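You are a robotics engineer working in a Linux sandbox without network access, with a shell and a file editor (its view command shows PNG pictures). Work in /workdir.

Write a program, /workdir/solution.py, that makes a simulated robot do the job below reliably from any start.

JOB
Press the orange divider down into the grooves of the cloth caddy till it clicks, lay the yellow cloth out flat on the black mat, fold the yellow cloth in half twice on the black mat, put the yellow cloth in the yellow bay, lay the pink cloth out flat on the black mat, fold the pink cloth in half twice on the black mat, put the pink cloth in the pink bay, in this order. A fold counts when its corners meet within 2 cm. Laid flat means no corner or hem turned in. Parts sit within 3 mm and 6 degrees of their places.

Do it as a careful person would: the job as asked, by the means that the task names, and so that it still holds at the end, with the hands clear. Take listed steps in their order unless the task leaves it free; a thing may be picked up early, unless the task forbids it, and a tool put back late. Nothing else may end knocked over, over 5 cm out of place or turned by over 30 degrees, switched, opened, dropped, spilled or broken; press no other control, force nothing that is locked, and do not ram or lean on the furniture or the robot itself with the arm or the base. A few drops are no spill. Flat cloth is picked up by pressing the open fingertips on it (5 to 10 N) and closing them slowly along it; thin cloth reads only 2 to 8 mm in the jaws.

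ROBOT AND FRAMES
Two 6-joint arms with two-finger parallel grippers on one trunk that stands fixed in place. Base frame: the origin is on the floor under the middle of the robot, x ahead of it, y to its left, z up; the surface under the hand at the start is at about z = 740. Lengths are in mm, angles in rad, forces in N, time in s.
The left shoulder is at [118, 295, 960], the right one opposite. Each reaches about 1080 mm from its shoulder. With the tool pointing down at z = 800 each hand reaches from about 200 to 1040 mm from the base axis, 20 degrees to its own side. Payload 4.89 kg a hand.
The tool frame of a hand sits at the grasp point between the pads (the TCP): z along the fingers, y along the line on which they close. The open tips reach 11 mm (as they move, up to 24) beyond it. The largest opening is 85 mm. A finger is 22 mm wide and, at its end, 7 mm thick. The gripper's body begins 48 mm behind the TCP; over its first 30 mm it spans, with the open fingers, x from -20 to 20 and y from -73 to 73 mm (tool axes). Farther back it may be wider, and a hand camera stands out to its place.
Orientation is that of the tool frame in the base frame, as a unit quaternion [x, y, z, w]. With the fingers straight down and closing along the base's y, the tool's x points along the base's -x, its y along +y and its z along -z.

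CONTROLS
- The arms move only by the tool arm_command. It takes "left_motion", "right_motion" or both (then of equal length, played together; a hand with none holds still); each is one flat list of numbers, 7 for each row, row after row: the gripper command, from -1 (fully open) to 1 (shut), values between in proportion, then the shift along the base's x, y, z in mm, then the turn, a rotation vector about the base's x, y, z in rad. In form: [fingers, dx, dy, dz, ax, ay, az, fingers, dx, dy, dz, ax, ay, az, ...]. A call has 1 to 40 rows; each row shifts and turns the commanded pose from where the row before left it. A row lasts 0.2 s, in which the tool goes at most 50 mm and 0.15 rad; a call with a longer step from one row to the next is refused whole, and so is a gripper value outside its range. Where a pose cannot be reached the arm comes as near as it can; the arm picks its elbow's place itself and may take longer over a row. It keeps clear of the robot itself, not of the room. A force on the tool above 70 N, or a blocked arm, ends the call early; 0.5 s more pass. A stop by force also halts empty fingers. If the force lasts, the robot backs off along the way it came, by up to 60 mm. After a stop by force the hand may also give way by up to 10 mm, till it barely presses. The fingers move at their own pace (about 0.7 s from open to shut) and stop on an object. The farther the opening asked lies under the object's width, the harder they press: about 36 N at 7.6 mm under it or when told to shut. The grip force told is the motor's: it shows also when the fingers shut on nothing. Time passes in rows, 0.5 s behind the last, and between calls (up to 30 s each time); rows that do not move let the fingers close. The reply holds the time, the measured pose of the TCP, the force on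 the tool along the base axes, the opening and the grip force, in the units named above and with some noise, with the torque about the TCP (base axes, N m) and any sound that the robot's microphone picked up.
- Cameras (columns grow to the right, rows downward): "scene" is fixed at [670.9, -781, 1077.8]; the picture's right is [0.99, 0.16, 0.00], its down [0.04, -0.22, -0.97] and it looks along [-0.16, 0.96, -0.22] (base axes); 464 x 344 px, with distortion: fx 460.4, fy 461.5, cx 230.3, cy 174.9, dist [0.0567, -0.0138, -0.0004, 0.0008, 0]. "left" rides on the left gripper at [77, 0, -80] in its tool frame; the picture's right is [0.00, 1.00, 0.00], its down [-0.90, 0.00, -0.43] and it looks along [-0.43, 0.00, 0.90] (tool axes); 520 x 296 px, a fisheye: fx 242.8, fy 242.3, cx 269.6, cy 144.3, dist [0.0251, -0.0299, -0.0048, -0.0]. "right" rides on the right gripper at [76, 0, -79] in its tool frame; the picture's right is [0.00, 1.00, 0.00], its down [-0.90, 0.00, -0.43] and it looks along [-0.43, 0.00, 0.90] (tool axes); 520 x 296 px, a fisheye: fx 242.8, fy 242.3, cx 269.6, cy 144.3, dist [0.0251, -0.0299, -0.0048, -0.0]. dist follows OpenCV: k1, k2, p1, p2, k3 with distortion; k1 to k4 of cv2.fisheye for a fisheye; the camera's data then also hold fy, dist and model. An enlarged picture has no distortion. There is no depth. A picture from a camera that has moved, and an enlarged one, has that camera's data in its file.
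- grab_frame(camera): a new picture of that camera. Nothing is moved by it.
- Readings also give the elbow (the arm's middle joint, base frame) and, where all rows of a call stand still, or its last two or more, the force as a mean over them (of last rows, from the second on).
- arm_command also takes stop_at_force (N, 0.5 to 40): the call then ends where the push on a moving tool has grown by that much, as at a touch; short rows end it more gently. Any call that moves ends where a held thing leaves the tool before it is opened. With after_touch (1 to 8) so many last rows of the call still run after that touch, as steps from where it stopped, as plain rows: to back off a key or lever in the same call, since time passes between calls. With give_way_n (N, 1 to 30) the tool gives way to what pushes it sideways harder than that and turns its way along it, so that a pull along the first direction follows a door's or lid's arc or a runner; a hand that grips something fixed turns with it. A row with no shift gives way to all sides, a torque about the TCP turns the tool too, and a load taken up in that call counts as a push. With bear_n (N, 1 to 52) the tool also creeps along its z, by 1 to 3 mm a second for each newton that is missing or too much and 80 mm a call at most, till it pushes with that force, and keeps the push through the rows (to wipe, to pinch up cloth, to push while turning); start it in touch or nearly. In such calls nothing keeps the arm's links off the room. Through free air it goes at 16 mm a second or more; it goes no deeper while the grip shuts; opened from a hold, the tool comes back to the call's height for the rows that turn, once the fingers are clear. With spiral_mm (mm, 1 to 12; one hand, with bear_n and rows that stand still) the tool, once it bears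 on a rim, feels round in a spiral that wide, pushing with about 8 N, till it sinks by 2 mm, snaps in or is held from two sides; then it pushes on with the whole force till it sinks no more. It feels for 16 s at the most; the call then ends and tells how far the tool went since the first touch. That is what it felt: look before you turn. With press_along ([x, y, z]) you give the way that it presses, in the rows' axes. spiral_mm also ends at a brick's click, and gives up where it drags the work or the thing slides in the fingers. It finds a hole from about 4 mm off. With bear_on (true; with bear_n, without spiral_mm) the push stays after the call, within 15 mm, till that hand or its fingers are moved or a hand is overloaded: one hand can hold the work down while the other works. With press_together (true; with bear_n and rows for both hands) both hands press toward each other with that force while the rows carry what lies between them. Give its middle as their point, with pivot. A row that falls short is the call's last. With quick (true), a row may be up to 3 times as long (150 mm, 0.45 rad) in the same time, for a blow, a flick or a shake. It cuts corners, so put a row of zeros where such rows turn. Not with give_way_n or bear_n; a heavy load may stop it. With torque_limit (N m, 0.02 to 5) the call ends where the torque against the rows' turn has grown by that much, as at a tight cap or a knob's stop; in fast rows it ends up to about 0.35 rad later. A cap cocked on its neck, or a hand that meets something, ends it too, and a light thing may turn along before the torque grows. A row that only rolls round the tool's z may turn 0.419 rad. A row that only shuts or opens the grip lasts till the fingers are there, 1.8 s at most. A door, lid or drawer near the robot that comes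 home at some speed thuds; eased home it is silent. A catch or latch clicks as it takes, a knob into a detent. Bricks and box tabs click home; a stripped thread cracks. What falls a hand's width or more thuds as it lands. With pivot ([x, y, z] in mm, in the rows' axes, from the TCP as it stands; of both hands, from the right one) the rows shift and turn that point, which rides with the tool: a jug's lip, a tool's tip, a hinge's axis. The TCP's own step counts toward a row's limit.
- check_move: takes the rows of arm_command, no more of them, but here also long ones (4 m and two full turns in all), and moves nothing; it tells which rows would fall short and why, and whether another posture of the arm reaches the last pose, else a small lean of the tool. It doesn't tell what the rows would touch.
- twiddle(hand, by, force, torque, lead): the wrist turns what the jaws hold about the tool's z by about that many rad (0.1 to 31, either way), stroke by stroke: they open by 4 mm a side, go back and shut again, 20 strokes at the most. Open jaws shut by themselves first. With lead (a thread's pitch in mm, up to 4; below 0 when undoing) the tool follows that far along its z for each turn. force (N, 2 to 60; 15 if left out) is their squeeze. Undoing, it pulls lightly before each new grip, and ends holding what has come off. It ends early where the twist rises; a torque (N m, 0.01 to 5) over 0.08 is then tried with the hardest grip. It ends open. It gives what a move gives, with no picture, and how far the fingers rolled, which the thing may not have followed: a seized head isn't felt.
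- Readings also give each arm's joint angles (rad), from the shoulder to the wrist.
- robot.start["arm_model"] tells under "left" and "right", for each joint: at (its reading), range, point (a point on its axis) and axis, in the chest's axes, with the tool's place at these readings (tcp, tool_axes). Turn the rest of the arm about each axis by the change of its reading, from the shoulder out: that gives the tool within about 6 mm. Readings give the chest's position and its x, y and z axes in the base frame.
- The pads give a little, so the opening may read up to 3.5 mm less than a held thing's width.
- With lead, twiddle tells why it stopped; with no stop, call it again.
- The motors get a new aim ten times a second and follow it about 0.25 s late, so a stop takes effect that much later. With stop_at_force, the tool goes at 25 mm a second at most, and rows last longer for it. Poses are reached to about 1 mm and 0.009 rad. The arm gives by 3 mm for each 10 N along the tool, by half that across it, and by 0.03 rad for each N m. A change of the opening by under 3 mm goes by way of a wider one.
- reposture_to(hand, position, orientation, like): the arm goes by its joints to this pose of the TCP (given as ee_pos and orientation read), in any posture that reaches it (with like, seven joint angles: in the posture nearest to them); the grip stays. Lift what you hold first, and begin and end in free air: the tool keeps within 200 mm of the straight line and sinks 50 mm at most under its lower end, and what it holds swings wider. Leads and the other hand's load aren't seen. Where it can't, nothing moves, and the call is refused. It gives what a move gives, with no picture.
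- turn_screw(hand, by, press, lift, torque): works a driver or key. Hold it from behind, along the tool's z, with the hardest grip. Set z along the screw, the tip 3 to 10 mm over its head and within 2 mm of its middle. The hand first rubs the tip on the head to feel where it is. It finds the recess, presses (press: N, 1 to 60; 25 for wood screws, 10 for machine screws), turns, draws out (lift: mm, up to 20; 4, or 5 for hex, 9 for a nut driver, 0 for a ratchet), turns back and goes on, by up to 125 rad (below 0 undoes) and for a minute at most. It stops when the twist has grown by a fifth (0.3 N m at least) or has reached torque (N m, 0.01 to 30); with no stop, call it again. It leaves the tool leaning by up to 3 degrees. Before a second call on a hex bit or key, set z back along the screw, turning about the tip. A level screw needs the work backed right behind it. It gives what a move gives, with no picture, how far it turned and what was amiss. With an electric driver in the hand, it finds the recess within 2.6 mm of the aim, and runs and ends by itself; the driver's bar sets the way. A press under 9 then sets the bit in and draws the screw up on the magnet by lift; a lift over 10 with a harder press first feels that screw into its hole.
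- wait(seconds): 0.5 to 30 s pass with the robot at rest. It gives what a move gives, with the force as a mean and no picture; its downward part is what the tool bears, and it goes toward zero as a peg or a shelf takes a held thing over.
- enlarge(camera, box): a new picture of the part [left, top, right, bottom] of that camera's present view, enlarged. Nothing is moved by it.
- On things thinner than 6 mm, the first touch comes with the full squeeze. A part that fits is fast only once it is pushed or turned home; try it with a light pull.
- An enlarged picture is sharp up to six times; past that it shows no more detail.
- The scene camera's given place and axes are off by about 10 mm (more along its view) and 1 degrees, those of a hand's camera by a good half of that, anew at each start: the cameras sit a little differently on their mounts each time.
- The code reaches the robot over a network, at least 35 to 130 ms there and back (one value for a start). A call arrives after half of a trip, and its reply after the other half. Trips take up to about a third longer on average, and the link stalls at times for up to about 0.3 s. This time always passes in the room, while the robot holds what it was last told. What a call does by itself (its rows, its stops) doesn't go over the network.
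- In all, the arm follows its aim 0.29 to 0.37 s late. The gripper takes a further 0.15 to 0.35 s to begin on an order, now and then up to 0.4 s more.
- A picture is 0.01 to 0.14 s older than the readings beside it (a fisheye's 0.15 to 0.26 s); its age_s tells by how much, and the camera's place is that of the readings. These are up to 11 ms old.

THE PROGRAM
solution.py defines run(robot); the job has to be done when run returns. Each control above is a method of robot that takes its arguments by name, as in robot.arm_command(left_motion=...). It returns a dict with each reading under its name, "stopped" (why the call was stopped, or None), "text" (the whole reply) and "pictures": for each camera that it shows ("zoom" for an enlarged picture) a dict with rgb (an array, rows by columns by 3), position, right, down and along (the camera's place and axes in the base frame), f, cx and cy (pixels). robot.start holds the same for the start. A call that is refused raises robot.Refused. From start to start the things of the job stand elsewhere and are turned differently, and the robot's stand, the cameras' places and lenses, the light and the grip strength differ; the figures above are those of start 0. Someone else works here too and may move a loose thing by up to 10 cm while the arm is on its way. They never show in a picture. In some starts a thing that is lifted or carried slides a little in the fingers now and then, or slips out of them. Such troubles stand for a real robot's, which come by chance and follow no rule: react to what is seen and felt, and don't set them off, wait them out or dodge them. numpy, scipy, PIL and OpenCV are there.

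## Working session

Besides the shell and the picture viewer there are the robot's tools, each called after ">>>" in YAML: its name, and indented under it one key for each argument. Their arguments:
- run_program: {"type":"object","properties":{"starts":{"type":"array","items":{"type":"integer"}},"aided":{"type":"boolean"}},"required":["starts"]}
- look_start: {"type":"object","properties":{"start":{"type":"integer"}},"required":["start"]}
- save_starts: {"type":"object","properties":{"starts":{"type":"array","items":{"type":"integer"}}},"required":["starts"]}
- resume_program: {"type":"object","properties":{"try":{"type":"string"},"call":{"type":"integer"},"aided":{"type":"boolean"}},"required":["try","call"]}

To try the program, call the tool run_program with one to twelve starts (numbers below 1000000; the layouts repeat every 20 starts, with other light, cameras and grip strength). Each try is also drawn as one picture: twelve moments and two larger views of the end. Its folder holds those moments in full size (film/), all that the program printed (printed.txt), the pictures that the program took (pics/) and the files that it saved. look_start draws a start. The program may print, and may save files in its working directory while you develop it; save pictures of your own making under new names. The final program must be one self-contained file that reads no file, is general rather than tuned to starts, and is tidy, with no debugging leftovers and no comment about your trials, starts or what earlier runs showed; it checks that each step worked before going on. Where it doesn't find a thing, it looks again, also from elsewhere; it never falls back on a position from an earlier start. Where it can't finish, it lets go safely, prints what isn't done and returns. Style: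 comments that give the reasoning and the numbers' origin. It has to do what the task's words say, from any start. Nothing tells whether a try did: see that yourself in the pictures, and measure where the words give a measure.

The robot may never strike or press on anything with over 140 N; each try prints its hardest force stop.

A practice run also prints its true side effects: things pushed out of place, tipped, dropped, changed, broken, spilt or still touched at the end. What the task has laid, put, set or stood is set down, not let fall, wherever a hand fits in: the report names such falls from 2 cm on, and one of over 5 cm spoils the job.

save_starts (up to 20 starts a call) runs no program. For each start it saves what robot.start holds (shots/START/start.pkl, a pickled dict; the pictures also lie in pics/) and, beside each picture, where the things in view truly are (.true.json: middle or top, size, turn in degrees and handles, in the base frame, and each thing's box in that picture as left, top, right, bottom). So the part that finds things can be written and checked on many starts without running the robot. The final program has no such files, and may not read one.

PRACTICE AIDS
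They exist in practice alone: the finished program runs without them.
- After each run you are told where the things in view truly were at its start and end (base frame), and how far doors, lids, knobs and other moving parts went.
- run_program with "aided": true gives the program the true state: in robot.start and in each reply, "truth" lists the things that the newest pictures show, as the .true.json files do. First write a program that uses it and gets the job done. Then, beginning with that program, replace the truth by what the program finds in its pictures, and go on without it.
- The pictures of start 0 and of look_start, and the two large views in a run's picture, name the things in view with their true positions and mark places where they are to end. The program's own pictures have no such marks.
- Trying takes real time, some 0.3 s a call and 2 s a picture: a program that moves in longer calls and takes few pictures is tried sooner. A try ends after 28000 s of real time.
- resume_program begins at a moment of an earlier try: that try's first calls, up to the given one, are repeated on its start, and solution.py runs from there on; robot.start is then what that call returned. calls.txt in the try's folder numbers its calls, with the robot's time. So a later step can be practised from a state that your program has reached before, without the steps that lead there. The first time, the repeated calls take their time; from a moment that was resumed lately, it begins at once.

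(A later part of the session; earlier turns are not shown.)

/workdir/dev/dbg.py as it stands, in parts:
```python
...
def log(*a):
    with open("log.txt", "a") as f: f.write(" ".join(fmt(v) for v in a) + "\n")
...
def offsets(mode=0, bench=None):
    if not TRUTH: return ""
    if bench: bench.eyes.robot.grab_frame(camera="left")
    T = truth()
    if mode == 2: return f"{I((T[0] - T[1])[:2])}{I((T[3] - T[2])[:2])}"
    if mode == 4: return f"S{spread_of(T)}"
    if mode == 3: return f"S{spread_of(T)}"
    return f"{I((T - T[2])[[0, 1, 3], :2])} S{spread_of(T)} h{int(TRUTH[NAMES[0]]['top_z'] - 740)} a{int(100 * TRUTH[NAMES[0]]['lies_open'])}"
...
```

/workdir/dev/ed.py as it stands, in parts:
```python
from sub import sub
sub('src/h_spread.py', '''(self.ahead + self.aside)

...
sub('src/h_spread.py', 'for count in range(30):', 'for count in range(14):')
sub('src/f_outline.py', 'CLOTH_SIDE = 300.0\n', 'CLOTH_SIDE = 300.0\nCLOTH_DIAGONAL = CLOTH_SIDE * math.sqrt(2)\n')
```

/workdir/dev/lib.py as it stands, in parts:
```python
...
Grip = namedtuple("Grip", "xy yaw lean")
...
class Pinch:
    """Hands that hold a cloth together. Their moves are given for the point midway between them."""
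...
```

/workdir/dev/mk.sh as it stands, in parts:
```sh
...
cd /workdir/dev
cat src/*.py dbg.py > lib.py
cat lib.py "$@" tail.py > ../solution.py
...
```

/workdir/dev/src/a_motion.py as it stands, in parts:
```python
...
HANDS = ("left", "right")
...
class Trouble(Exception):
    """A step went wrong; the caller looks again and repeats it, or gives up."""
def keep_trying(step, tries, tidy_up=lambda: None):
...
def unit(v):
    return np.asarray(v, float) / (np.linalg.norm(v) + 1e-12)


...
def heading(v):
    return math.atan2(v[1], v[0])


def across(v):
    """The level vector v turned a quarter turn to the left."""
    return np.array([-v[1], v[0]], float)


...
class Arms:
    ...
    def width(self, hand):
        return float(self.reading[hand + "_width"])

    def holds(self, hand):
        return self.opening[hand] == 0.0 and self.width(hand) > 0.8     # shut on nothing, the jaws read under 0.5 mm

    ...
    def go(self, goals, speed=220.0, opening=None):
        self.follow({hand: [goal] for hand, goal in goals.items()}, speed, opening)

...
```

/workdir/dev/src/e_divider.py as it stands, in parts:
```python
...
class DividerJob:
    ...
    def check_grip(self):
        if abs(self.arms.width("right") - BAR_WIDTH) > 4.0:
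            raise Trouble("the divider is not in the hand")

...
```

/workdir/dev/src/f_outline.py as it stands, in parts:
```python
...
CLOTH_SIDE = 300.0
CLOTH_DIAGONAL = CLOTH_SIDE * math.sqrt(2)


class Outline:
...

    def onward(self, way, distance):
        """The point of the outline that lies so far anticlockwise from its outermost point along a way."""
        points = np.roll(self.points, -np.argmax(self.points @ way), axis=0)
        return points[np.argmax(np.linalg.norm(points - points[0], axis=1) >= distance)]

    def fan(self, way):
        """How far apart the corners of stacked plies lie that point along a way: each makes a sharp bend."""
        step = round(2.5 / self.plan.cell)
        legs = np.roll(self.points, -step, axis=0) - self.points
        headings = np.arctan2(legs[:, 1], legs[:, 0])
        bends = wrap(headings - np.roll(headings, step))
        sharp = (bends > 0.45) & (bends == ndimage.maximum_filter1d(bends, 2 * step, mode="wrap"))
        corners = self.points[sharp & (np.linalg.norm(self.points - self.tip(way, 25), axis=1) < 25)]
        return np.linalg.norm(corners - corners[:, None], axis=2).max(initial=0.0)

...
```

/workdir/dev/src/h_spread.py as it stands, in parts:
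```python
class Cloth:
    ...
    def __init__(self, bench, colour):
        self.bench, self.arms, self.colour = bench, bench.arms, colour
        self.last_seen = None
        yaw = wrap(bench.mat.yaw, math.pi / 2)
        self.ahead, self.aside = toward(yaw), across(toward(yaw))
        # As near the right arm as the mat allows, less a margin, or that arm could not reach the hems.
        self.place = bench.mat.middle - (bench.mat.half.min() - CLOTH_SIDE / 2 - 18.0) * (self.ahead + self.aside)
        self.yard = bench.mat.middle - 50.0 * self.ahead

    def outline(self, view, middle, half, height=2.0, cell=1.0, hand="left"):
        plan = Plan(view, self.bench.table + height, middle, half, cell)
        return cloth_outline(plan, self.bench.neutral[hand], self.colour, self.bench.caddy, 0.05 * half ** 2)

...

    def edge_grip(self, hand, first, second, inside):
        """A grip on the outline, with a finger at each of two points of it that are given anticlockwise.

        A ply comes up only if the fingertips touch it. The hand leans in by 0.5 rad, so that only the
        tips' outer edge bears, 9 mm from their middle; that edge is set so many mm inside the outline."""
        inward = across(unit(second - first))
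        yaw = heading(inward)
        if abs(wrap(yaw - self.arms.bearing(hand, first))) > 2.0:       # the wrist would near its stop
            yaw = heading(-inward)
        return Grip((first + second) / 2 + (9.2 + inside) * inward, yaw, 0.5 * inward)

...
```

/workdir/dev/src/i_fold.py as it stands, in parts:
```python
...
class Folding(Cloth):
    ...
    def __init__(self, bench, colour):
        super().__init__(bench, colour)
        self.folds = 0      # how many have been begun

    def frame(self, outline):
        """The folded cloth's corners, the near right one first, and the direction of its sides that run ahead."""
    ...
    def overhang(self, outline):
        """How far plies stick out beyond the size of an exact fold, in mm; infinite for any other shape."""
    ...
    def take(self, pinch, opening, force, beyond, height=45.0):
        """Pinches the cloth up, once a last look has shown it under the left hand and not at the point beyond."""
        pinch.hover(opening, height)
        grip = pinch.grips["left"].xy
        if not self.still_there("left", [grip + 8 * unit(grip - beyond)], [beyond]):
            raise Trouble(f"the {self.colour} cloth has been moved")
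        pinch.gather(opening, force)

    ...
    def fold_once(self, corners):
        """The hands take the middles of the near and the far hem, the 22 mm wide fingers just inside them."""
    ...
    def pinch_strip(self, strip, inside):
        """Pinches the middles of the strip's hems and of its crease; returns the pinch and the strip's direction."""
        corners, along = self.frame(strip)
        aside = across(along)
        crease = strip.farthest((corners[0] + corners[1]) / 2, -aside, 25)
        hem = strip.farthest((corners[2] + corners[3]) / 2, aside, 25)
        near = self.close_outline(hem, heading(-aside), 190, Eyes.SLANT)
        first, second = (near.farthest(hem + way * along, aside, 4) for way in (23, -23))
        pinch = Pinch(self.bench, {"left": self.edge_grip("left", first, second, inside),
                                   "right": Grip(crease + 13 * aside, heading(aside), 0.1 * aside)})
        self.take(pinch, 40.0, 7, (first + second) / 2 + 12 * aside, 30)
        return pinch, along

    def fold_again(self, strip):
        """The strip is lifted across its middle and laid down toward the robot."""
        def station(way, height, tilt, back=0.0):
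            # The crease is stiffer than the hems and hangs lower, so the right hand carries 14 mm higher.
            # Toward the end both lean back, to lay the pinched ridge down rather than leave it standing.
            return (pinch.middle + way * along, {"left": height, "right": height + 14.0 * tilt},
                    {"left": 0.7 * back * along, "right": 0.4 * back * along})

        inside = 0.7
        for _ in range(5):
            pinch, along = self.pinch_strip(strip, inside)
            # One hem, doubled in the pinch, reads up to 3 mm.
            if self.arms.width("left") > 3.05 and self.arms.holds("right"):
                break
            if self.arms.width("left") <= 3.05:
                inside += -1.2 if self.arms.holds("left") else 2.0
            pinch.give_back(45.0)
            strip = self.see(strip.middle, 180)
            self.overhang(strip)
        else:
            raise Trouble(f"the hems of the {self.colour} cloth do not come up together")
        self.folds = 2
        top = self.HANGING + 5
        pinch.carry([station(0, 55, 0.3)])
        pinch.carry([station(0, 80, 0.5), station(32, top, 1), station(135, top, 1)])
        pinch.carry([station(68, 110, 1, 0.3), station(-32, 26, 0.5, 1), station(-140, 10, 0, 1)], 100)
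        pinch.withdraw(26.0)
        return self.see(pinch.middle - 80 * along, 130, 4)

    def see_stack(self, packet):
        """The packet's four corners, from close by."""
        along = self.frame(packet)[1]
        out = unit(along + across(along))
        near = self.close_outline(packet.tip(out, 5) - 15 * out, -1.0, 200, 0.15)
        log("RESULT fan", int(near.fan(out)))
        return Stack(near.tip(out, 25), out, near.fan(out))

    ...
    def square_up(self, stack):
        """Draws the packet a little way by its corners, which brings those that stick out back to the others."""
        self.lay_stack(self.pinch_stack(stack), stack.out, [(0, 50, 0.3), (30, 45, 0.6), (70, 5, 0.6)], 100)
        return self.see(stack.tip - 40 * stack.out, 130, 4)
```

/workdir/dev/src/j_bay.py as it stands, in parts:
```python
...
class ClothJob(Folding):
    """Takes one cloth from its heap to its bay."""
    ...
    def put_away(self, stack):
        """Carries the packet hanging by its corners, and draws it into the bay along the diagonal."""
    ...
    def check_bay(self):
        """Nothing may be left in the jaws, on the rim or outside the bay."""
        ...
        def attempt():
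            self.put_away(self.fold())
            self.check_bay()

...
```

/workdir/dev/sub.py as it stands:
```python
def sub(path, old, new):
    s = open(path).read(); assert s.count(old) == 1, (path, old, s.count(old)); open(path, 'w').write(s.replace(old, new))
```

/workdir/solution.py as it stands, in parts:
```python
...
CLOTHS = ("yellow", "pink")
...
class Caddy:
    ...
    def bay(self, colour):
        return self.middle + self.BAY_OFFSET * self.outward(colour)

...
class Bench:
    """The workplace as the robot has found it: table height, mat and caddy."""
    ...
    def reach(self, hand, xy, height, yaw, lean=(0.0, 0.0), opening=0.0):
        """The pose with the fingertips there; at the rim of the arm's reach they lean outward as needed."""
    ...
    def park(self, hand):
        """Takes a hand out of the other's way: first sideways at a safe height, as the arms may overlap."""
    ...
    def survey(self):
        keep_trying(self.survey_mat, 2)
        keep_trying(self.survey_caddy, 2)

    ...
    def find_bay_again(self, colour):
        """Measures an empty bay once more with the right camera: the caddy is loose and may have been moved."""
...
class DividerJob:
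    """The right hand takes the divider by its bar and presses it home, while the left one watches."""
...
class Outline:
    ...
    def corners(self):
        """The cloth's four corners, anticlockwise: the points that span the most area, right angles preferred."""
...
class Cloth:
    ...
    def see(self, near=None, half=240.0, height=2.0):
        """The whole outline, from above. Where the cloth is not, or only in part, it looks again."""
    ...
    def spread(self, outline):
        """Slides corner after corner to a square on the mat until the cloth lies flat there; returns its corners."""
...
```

```bash
cd /workdir/dev; cat src/j_bay.py; echo ------; cat dbg.py full.py tail.py; cat res2.sh bays.sh
```

```text
# ----------------------------------------------------------------------------------------------
# The whole job
# ----------------------------------------------------------------------------------------------

class ClothJob(Folding):
    """Takes one cloth from its heap to its bay."""

    # The corners have to meet within 20 mm. A ply that sticks out leaves another as much short,
    # so the outline shows about half of their distance.
    MOST_OVERHANG = 11.0

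    def fold(self):
        """Takes up the work from the state in which the cloth is seen to be; returns the packet's corners."""
        outline = self.see(half=190.0)
        if self.folds and self.overhang(outline) > self.folds * self.MOST_OVERHANG:
            self.shake_out(outline)
            self.folds, outline = 0, self.see()
        if self.folds == 0:
            outline = self.fold_once(self.spread(outline))
            if self.overhang(outline) > self.MOST_OVERHANG:
                raise Trouble(f"the corners of the {self.colour} cloth do not meet")
        if self.folds == 1:
            outline = self.fold_again(outline)
        self.bench.find_bay_again(self.colour)
        self.bench.park("right")
        for tries_left in (2, 1, 0):
            if self.overhang(outline) > 2 * self.MOST_OVERHANG:
                break
            stack = self.see_stack(outline)
            if stack.fan < 19.5 or not tries_left:
                return stack
            outline = self.square_up(stack)
        raise Trouble(f"the corners of the {self.colour} cloth do not meet")

    def put_away(self, stack):
        """Carries the packet hanging by its corners, and draws it into the bay along the diagonal."""
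        bench, arms = self.bench, self.arms
        pinch, out = self.pinch_stack(stack), stack.out
        thickness = arms.width("left")
        # An arc that peels the packet off the mat without dragging it; it then hangs 180 mm deep.
        pinch.carry([(pinch.middle - back * out, height) for back, height in ((11, 54), (45, 125), (107, 199), (125, 219))])

        # It comes in over the bay's outer corner on the mat's side, so that it never crosses the divider.
        bay, outward = bench.caddy.bay(self.colour), bench.caddy.outward(self.colour)
        way = -unit(outward + np.sign(across(outward) @ (bench.mat.middle - bay)) * across(outward))
        yaw = min(heading(-way) + 0.1, arms.bearing("left", bay) + 3.1)
        # The wrist rolls in three stages, to go round on the side where it has room.
        for xy, stage in (((bench.mat.middle + bay - 190 * way) / 2, -0.8), (bay - 190 * way, min(yaw, math.pi / 4))):
            Pinch(bench, {"left": Grip(xy, stage, UPRIGHT)}).carry([(xy, 220)])
        pinch = Pinch(bench, {"left": Grip(bay, yaw, UPRIGHT)})
        pinch.carry([(bay - 195 * way, 215), (bay - 195 * way, 170)])
        if arms.width("left") < 0.5 * thickness:        # the squeeze alone thins the stack by up to 40 %
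            raise Trouble("a corner has slipped out of the jaws")
        # The lower end lands outside the caddy and trails in over the rim, which keeps the packet stretched.
        self.lay_stack(pinch, way, [(-150, 125, 0), (-90, 90, 0.15), (-30, 70, 0.4), (30, 55, 0.6), (65, 35, 0.6),
                                    (86, Caddy.FLOOR + 4, 0.6)], 80)
        arms.go({"left": bench.reach("left", bay, 170, 0.5)})

    def check_bay(self):
        """Nothing may be left in the jaws, on the rim or outside the bay."""
        bench, caddy = self.bench, self.bench.caddy
        bay = caddy.bay(self.colour)
        if self.arms.holds("left"):
            raise Trouble(f"the {self.colour} cloth has stayed in the hand")
        plan = Plan(bench.look("left", bay, 150, -0.5, 380, 0.05), bench.table + Caddy.RIM, bay, 150)
        inside = plan.cells(square(bay, Caddy.BAY_HALF + 4, caddy.yaw)).round().astype(np.int32)
        outside = cv2.fillConvexPoly((colour_mask(plan.rgb, bench.neutral["left"], self.colour) & plan.seen).astype(np.uint8), inside, 0)
        log("RESULT bay", offsets(), ndimage.binary_opening(outside, iterations=3).sum())
        if ndimage.binary_opening(outside, iterations=3).sum() > 400:
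            raise Trouble(f"the {self.colour} cloth hangs over the rim")

    def set_down(self):
        """After a mishap: lays on the mat what the hands still hold, and lifts them clear."""
        arms = self.arms
        holding = [hand for hand in HANDS if arms.holds(hand)]
        if holding:
            pinch = Pinch(self.bench, {hand: Grip(arms.tip(hand)[:2], arms.yaw(hand), UPRIGHT) for hand in holding})
            place = pinch.middle
            if np.abs(place - self.bench.mat.middle).max() > self.bench.mat.half.min():
                place = self.bench.mat.middle
                pinch.move([(pinch.middle, 300), (place, 300)])
            pinch.move([(place, 15)], 100)
            self.last_seen = place
        arms.stand(HANDS, [45.0])
        arms.go({hand: raised(arms.aim[hand], max(0.0, self.bench.table + 130 - arms.tip(hand)[2])) for hand in HANDS}, 100)

    def run(self):
        def attempt():
            self.put_away(self.fold())
            self.check_bay()

        keep_trying(attempt, 6, self.set_down)


def run(robot):
    """Does the steps in their order, and stops at the first that cannot be done."""
    bench = Bench(robot)
    steps = [("the divider is not pressed home", lambda: (bench.survey(), DividerJob(bench).run()))]
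    steps += [(f"the {colour} cloth does not lie folded in its bay", lambda colour=colour: ClothJob(bench, colour).run())
              for colour in CLOTHS]
    try:
        while steps:
            steps[0][1]()
            steps.pop(0)
        print("The job is done.")
    except Trouble as trouble:
        print(f"Stopped because {trouble}. Not done:", "; ".join(name for name, _ in steps))
    for hand in HANDS:
        with contextlib.suppress(Trouble):
            bench.park(hand)
------


# ---- development only ----
import time, pickle, os
_L = [[436.7, 448.2, 1047.8], [493.1, 585.8, 988.6], [411.3, 499.3, 1044.5], [466.9, 559.4, 1011.8], [433.0, 485.6, 1080.8], [392.5, 511.4, 1013.6], [436.9, 638.6, 1019.3], [499.0, 604.6, 983.6], [450.2, 514.6, 1058.0], [343.8, 497.7, 1066.5], [420.5, 447.7, 1072.9], [453.5, 604.3, 989.5], [425.9, 505.8, 1071.2], [348.3, 521.9, 1087.3], [412.4, 475.4, 1016.3], [476.6, 524.7, 1040.1], [416.8, 522.2, 1000.6], [454.1, 486.3, 1071.6], [391.8, 445.6, 1076.5], [451.8, 513.0, 1087.0]]
_AM = {'left': {'point': [[60.0, 420.0, 0.0]]}, 'right': {'point': [[60.0, -420.0, 0.0]]}}

_D = [(620,-181),(673,-190),(620,-191),(780,-194),(726,-195),(632,-184),(607,-171),(612,-170),(648,-204),(644,-168),(707,-206),(750,-177)]
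def layout_index():
    return int(np.argmin(np.linalg.norm(np.array(_D) - FIRST["handled divider"]["centre"][:2], axis=1)))
FIRST = {}
def start_index(robot):
    return int(np.argmin(np.linalg.norm(np.array(_L) - robot.start["left_ee_pos"], axis=1)))
_T0 = time.time()
TRUTH = {}
NAMES = ["yellow cloth"]
_N = [0]
_NOW = [0.0]
def fmt(v):
    if isinstance(v, (float, np.floating)): return f"{v:.2f}"
    if isinstance(v, np.ndarray): return str(np.round(v, 2 if np.abs(v).max(initial=0) < 10 else 1).tolist())
    return str(v)
def log(*a):
    with open("log.txt", "a") as f: f.write(" ".join(fmt(v) for v in a) + "\n")
def _note(r):
    for t in r.get("truth", []) or []:
        TRUTH[t["name"]] = t; FIRST.setdefault(t["name"], t)
        if t["name"] in NAMES:
            if "own_corners" in t: log("      TRUE", t["name"], np.array(t["own_corners"]).astype(int).tolist(), "top", int(t["top_z"]), "open", t["lies_open"], {k: v for k, v in t.items() if k not in ("name", "own_corners", "top_z", "lies_open", "corners")})
            else: log("      TRUE", t["name"], t.get("centre"), t.get("yaw"), t.get("tilt"), t.get("foot_top_z"))
class Spy:
    def __init__(self, robot):
        self._r = robot; self.start = dict(robot.start); self.Refused = robot.Refused; self.n = 0
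        if "left_ee_pos" not in self.start: self.start = dict(robot.wait(seconds=0.5)); self.n = 1
        self.start.setdefault("arm_model", _AM)
        _note(self.start)
    def __getattr__(self, name):
        fn = getattr(self._r, name)
        def call(**kw):
            self.n += 1
            try: r = fn(**kw)
            except self.Refused as e:
                log("    REFUSED", name, e); raise
            if "time_s" in r:
                _NOW[0] = r["time_s"]
                s = f"    #{self.n} [{r['time_s']:.0f}s real {time.time()-_T0:.0f}]"
                for h in HANDS:
                    if h + "_motion" in kw or kw.get("hand") == h:
                        s += f" {h[0].upper()} n={len(kw.get(h+'_motion',[]))//7} p={r[h+'_ee_pos']} F={r.get(h+'_mean force', r[h+'_ft_force'])} w={r[h+'_width']} g={r[h+'_gripper_force']}"
                ex = {k: v for k, v in r.items() if not (k.startswith(("left_", "right_", "left j", "right j", "chest", "stopped")) or k in ("text", "time_s", "truth", "pictures"))}
                log(s, ("STOP " + r["stopped"][:130]) if r["stopped"] else "", ex or "")
            elif name == "check_move":
                if "every row" not in r["text"]: log("    check", r["text"][:200])
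            else: _note(r)
            return r
        return call
_view0 = Eyes._view
def _view(self, hand, picture):
    v = _view0(self, hand, picture)
    os.makedirs("v", exist_ok=True)
    _N[0] += 1
    name = f"v/{_N[0]:03d}_{hand[0]}"
    cv2.imwrite(name + ".png", picture["rgb"][:, :, ::-1])
    pickle.dump(({k: x for k, x in picture.items() if k != "rgb"}, self.mount[hand].copy(), tuple(v.tool), v.opening, dict(TRUTH)), open(name + ".pkl", "wb"))
    log("    view", name)
    v.name = name
    return v
Eyes._view = _view
_SC = {}
def side(robot, P, half=200):
    if "p" not in _SC: _SC["p"] = robot.grab_frame(camera="scene")["pictures"]["scene"]
    pic = _SC["p"]
    d = np.array(P, float) - pic["position"]; z = d @ pic["along"]
    u, v = pic["cx"] + pic["f"] * (d @ pic["right"]) / z, pic["cy"] + pic["f"] * (d @ pic["down"]) / z
    r = half * pic["f"] / z
    try: rr = robot.enlarge(camera="scene", box=[int(max(0, u - r)), int(max(0, v - .74 * r)), int(min(464, u + r)), int(min(344, v + .74 * r))])
    except robot.Refused: return
    _N[0] += 1
    os.makedirs("v", exist_ok=True)
    cv2.imwrite(f"v/{_N[0]:03d}_s.png", rr["pictures"]["zoom"]["rgb"][:, :, ::-1])
    log("    view", f"v/{_N[0]:03d}_s")
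def load_view(path):
    path = path[:-4] if path.endswith((".png", ".pkl")) else path
    pic, mount, tool, opening, truth = pickle.load(open(path + ".pkl", "rb"))
    pic["rgb"] = cv2.imread(path + ".png")[:, :, ::-1].copy()
    if not mount.any(): mount = np.concatenate([told_axes(pic).T @ (pic["position"] - tool[0]), np.zeros(3)])
    v = View(pic, mount, Pose(*tool), opening); v.truth = truth; v.name = path; v.mount0 = mount
    return v
def I(v): return np.round(v).astype(int).tolist()
def spread_of(C): return int(max(np.linalg.norm(a - b) for a in C for b in C))
def truth(): return np.array(TRUTH[NAMES[0]]["own_corners"], float) - [0, 0, 740]
def offsets(mode=0, bench=None):
    if not TRUTH: return ""
    if bench: bench.eyes.robot.grab_frame(camera="left")
    T = truth()
    if mode == 2: return f"{I((T[0] - T[1])[:2])}{I((T[3] - T[2])[:2])}"
    if mode == 4: return f"S{spread_of(T)}"
    if mode == 3: return f"S{spread_of(T)}"
    return f"{I((T - T[2])[[0, 1, 3], :2])} S{spread_of(T)} h{int(TRUTH[NAMES[0]]['top_z'] - 740)} a{int(100 * TRUTH[NAMES[0]]['lies_open'])}"
def quick(robot, divider=False):
    robot = Spy(robot); NAMES[:] = []
    b = Bench(robot); b.survey_mat(); b.survey_caddy()
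    if divider: DividerJob(b).run()
    return b, layout_index()
_main = run
_cj = ClothJob.run
def _cjrun(self):
    NAMES[:] = [self.colour + " cloth"]; log("VARIANT |", self.colour[0]); _cj(self)
ClothJob.run = _cjrun
def run(robot):
    NAMES[:] = []
    _main(Spy(robot))
    log("RESULT end", int(_NOW[0]))

_run = run
def run(robot):
    try: _run(robot)
    except Exception as e:
        import traceback
        log("CRASH", repr(e)[:200]); log(traceback.format_exc())
#!/bin/bash
/workdir/dev/res.sh $1 200 | awk -F'VARIANT \\|' '{split($1,a," "); if(NF==1) print $0; for(i=2;i<=NF;i++) print $i, "=" a[2]}' | sed 's/PINCH/P/g; s/  */ /g; s/\[\[/[/g; s/\]\]/]/g; s/\],\[/][/g; s/\] \[/][/g' | sort
#!/bin/bash
cd /workdir/dev; python3 pick.py $1 8 190 $(./res2.sh $1 | grep " y " | sed 's/.*=//' | tr '\n' ',' | sed 's/,$//') "RESULT bay:0:0" "RESULT bay:0:1"
```

```bash
cd /workdir/dev; cp -r src src_old_0425; cat > edit1.py <<'EOF'
import re, glob
from sub import sub
# --- drop the unfolding recovery
s = open("src/h_spread.py").read()
s = s[:s.index("    def edge_grip(self")].rstrip() + "\n"
s = s.replace("        self.yard = bench.mat.middle - 50.0 * self.ahead\n", "")
open("src/h_spread.py", "w").write(s)
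sub("src/f_outline.py", "CLOTH_DIAGONAL = CLOTH_SIDE * math.sqrt(2)\n", "")
s = open("src/f_outline.py").read()
s = s[:s.index("    def onward(")] + s[s.index("    def fan("):]
open("src/f_outline.py", "w").write(s)
sub("src/i_fold.py", '''        """Pinches the middles of the strip's hems and of its crease; returns the pinch and the strip's direction."""
''', '''        """Pinches the middles of the strip's hems and of its crease; returns the pinch and the strip's direction.

        A ply comes up only if the fingertips touch it, so the left hand must bear on the very edge. It
        leans in by 0.5 rad and then stands on the tips' outer edge alone, 9.2 mm from their middle;
        that edge is set so many mm inside the outline."""
''')
sub("src/i_fold.py", '''        pinch = Pinch(self.bench, {"left": self.edge_grip("left", first, second, inside),
                                   "right": Grip(crease + 13 * aside, heading(aside), 0.1 * aside)})
        self.take(pinch, 40.0, 7, (first + second) / 2 + 12 * aside, 30)
''', '''        hem, inward = (first + second) / 2, across(unit(second - first))
        pinch = Pinch(self.bench, {"left": Grip(hem + (9.2 + inside) * inward, heading(inward), 0.5 * inward),
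                                   "right": Grip(crease + 13 * aside, heading(aside), 0.1 * aside)})
        self.take(pinch, 40.0, 7, hem + 12 * aside, 30)
''')
sub("src/i_fold.py", "            self.overhang(strip)\n", "")
# --- logging moves out of the source
for path in glob.glob("src/*.py"):
    s = open(path).read()
    s = re.sub(r"(?m)^\s*log\(.*\)\n", "", s)
    open(path, "w").write(s)
sub("src/a_motion.py", "        except Trouble as trouble:\n            tidy_up()", "        except Trouble:\n            tidy_up()")
sub("src/e_divider.py", "            except Trouble as trouble:\n                self.check_grip()", "            except Trouble:\n                self.check_grip()")
EOF
python3 edit1.py; diff -r src src_old_0425 | grep -c '^>' ; grep -n "log(\|offsets()" src/*.py; cat res.sh; cat e35.py | head -60; ls e3*.py t3*.py; cat t31.py | head -40
```

```text
79
#!/bin/bash
# res.sh run  -> short results
for d in $(ls -d /workdir/runs/$1_* | sort -V); do echo "= ${d##*start}" $(grep -E "^(VARIANT|DIVIDER|RESULT|TROUBLE|PINCH|CRASH)" $d/log.txt | sed 's/\.0\b//g; s/RESULT//; s/; the commanded.*//; s/stopped in row//; s/: the held thing left the tool/ lost/; s/, /,/g' | cut -c1-${2:-100}); done
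def rub(b, start, end, force, yaw=0., lean=(0, 0), v=60):
    A, reach = b.arms, b.reach
    A.go({"left": reach("left", start, 60, yaw, lean)}, opening=0.0)
    A.go({"left": reach("left", start, 7, yaw, lean)}, speed=100)
    A.stand(["left"], [0.0] * 12, bear_n=force, press_along=DOWN)
    there = reach("left", end, 0, yaw, lean)
    there = raised(there, A.aim["left"].p[2] - reach("left", start, 0, yaw, lean).p[2])
    z = A.tip("left")[2] - b.table
    A.play(A.rows_through({"left": [there]}, v), bear_n=force, press_along=DOWN)
    A.go({"left": raised(A.aim["left"], 120)})
    return z
def now(b):
    b.eyes.robot.grab_frame(camera="left"); return truth()
def run(robot):
    b, k = quick(robot)
    colour = CLOTHS[k // 2 % 2]
    NAMES[:] = [colour + " cloth"]; f = ClothJob(b, colour); v = k % 2
    log("VARIANT |", f"V{v}", "y")
    o = f.fold_once(f.spread(f.see(half=190.)))
    if v: o = f.fold_again(o)
    log("RESULT mess")
    out = unit([1, 1]) if v else unit([0, 1])
    for force in ([1.2, 2.5, 6, 15], [6, 15, 2.5, 1.2])[k // 4]:
        T = now(b); s = T[3, :2] - 18 * unit([1, 1])
        z = rub(b, s, s + 35 * out, force)
        log("RESULT F", force, z, I((now(b) - T)[:, :2] @ out))
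    f.see()
    log("RESULT seen")
    T = now(b); s = T[3, :2] - 18 * unit([1, 1])
    rub(b, s, b.mat.middle + [190, 170], 6, v=110)
    log("RESULT far", int(f.see(b.mat.middle).area / 900))
e3.py
e30.py
e31.py
e32.py
e33.py
e34.py
e35.py
t3.py
t30.py
t31.py
import glob, re, sys, ast
import numpy as np
for col in ('yellow', 'pink'):
  for d in sorted(glob.glob(f'/workdir/runs/{sys.argv[1]}_*')):
    L = open(d + '/log.txt').read().split('\n'); out = []; T = None
    for l in L:
        m = re.match(r'\s+TRUE (\w+) cloth (\[\[.*?\]\])', l)
        if m: name, T = m[1], np.array(ast.literal_eval(m[2]), float)
        m = re.match(r'PINCH ([\d.]+)$', l)
        if m: w = m[1]
        m = re.match(r'RESULT ([dp])S(\d+)', l)
        if m and name == col:
            way = np.array([-1 if col == 'yellow' else 1, -1, 0]) / 2 ** .5; left = np.array([-way[1], way[0], 0])
            P = T - np.array([829 if col == 'yellow' else 633, 0, 748]) - 86 * way
            out.append(m[1] + m[2] + ' ' + ' '.join('%d,%d,%d' % (p @ way, p @ left, p[2]) for p in P))
    print(col[0], d[-3:], w, ' | '.join(out))
```

```bash
cd /workdir/dev; cat > edit2.py <<'EOF'
from sub import sub
s = open("src/j_bay.py").read()
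a, b = s.index("    # The corners have to meet within 20 mm."), s.index("    def put_away(")
s = s[:a] + '''    # The corners have to meet within 20 mm. A ply that sticks out leaves another as much short,
    # so the outline shows about half of their distance.
    MOST_FAN, MOST_OVERHANG = 20.5, 11.0

    def in_shape(self, outline):
        """Whether the cloth is a strip or a packet, as it should be by now, that can be worked on."""
        return self.overhang(outline) < 2 * self.MOST_OVERHANG

    def fold(self):
        """Takes up the work from the state in which the cloth is seen to be; returns the packet's corners."""
        def checked(outline):
            if not self.in_shape(outline):
                raise Trouble(f"the {self.colour} cloth does not lie as it was folded")
            return outline

        outline = self.see(half=190.0)
        if self.folds and not self.in_shape(outline):
            self.folds = 0
        if self.folds == 0:
            outline = checked(self.fold_once(self.spread(outline)))
        if self.folds == 1:
            self.askew = self.overhang(outline) > self.MOST_OVERHANG
            outline = checked(self.fold_again(outline))
        self.bench.find_bay_again(self.colour)
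        self.bench.park("right")
        stack = self.see_stack(outline)
        if stack.fan > self.MOST_FAN:
            stack = self.see_stack(checked(self.square_up(stack)))
        if self.askew or stack.fan > self.MOST_FAN:
            print(f"The corners of the {self.colour} cloth may lie over 2 cm apart.")
        return stack

''' + s[b:]
a = s.index("    def run(self):\n        def attempt():")
s = s[:a] + '''    def run(self):
        keep_trying(lambda: self.put_away(self.fold()), 5, self.set_down)
        self.check_bay()


def run(robot):
    """Does the steps in their order, and stops at the first that cannot be done."""
    bench = Bench(robot)
    to_do = ["pressing the divider home"] + [f"folding the {colour} cloth and putting it away" for colour in CLOTHS]
    try:
        bench.survey()
        for job in [DividerJob(bench)] + [ClothJob(bench, colour) for colour in CLOTHS]:
            job.run()
            to_do.pop(0)
        print("The job is done.")
    except Trouble as trouble:
        print(f"Stopped because {trouble}. Not done: {'; '.join(to_do)}.")
    for hand in HANDS:
        with contextlib.suppress(Trouble):
            bench.park(hand)
'''
open("src/j_bay.py", "w").write(s)
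sub("src/j_bay.py", '''        arms.go({"left": bench.reach("left", bay, 170, 0.5)})
''', '''        arms.go({"left": bench.reach("left", bay, 170, 0.5)})
        if arms.holds("left"):
            raise Trouble(f"the {self.colour} cloth has stayed in the hand")
''')
sub("src/j_bay.py", '''        """Nothing may be left in the jaws, on the rim or outside the bay."""''', '''        """Nothing of the cloth may lie on the rim or outside the bay."""''')
sub("src/j_bay.py", '''        if self.arms.holds("left"):
            raise Trouble(f"the {self.colour} cloth has stayed in the hand")
        plan''', "        plan")
sub("src/i_fold.py", "        self.folds = 0      # how many have been begun\n", "        self.folds = 0          # how many have been begun\n        self.askew = False      # whether the first one missed\n")
s = open("src/a_motion.py").read()
open("src/a_motion.py", "w").write('''"""Presses the divider into the cloth caddy, then spreads, folds and puts away the yellow and the pink cloth.

Everything is found in the pictures of the two hand cameras, which are first calibrated on the
outlines of the mat and the caddy. Sizes of things were measured from such pictures. Lengths are in
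mm, angles in rad and forces in N; "ahead" is the base's x and "left" its y.
"""

''' + s)
EOF
python3 edit2.py
cat >> dbg.py <<'EOF'
def _after(cls, name, fn):
    old = getattr(cls, name)
    def new(self, *a, **k):
        r = old(self, *a, **k); fn(self, r, *a); return r
    setattr(cls, name, new)
_ti = Trouble.__init__
def _tinit(self, *a): _ti(self, *a); log("TROUBLE", *a)
Trouble.__init__ = _tinit
_after(Pinch, "gather", lambda s, r, *a: log("PINCH", *[f"{s.arms.width(h):.1f}" for h in sorted(s.hands)]))
_after(Cloth, "spread", lambda s, r, *a: log("RESULT flat"))
_after(Folding, "fold_once", lambda s, r, *a: log("RESULT f1", f"{s.overhang(r):.0f}", offsets(2)))
_after(Folding, "fold_again", lambda s, r, *a: log("RESULT f2", f"{s.overhang(r):.0f}", offsets(0)))
_after(Folding, "square_up", lambda s, r, *a: log("RESULT sq", f"{s.overhang(r):.0f}", offsets(0)))
_after(Folding, "see_stack", lambda s, r, *a: log("RESULT fan", int(r.fan)))
_after(ClothJob, "check_bay", lambda s, r, *a: log("RESULT bay", offsets()))
_after(DividerJob, "press_home", lambda s, r, home: log("RESULT click"))
EOF
cat > final.sh <<'EOF'
#!/bin/bash
cd /workdir/dev; cat src/*.py > ../solution.py; python3 -m py_compile ../solution.py && python3 -m pyflakes ../solution.py 2>/dev/null; wc ../solution.py; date
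EOF
chmod +x final.sh; ./final.sh; ls /workdir/runs | tail -3; ls /workdir/runs/$(ls /workdir/runs | tail -1)
```

```text
 1429  8413 72434 ../solution.py
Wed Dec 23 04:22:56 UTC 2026
045_start423
045_start424
045_start425
calls.txt
film
film.png
log.txt
pics
printed.txt
solution.py
v
```

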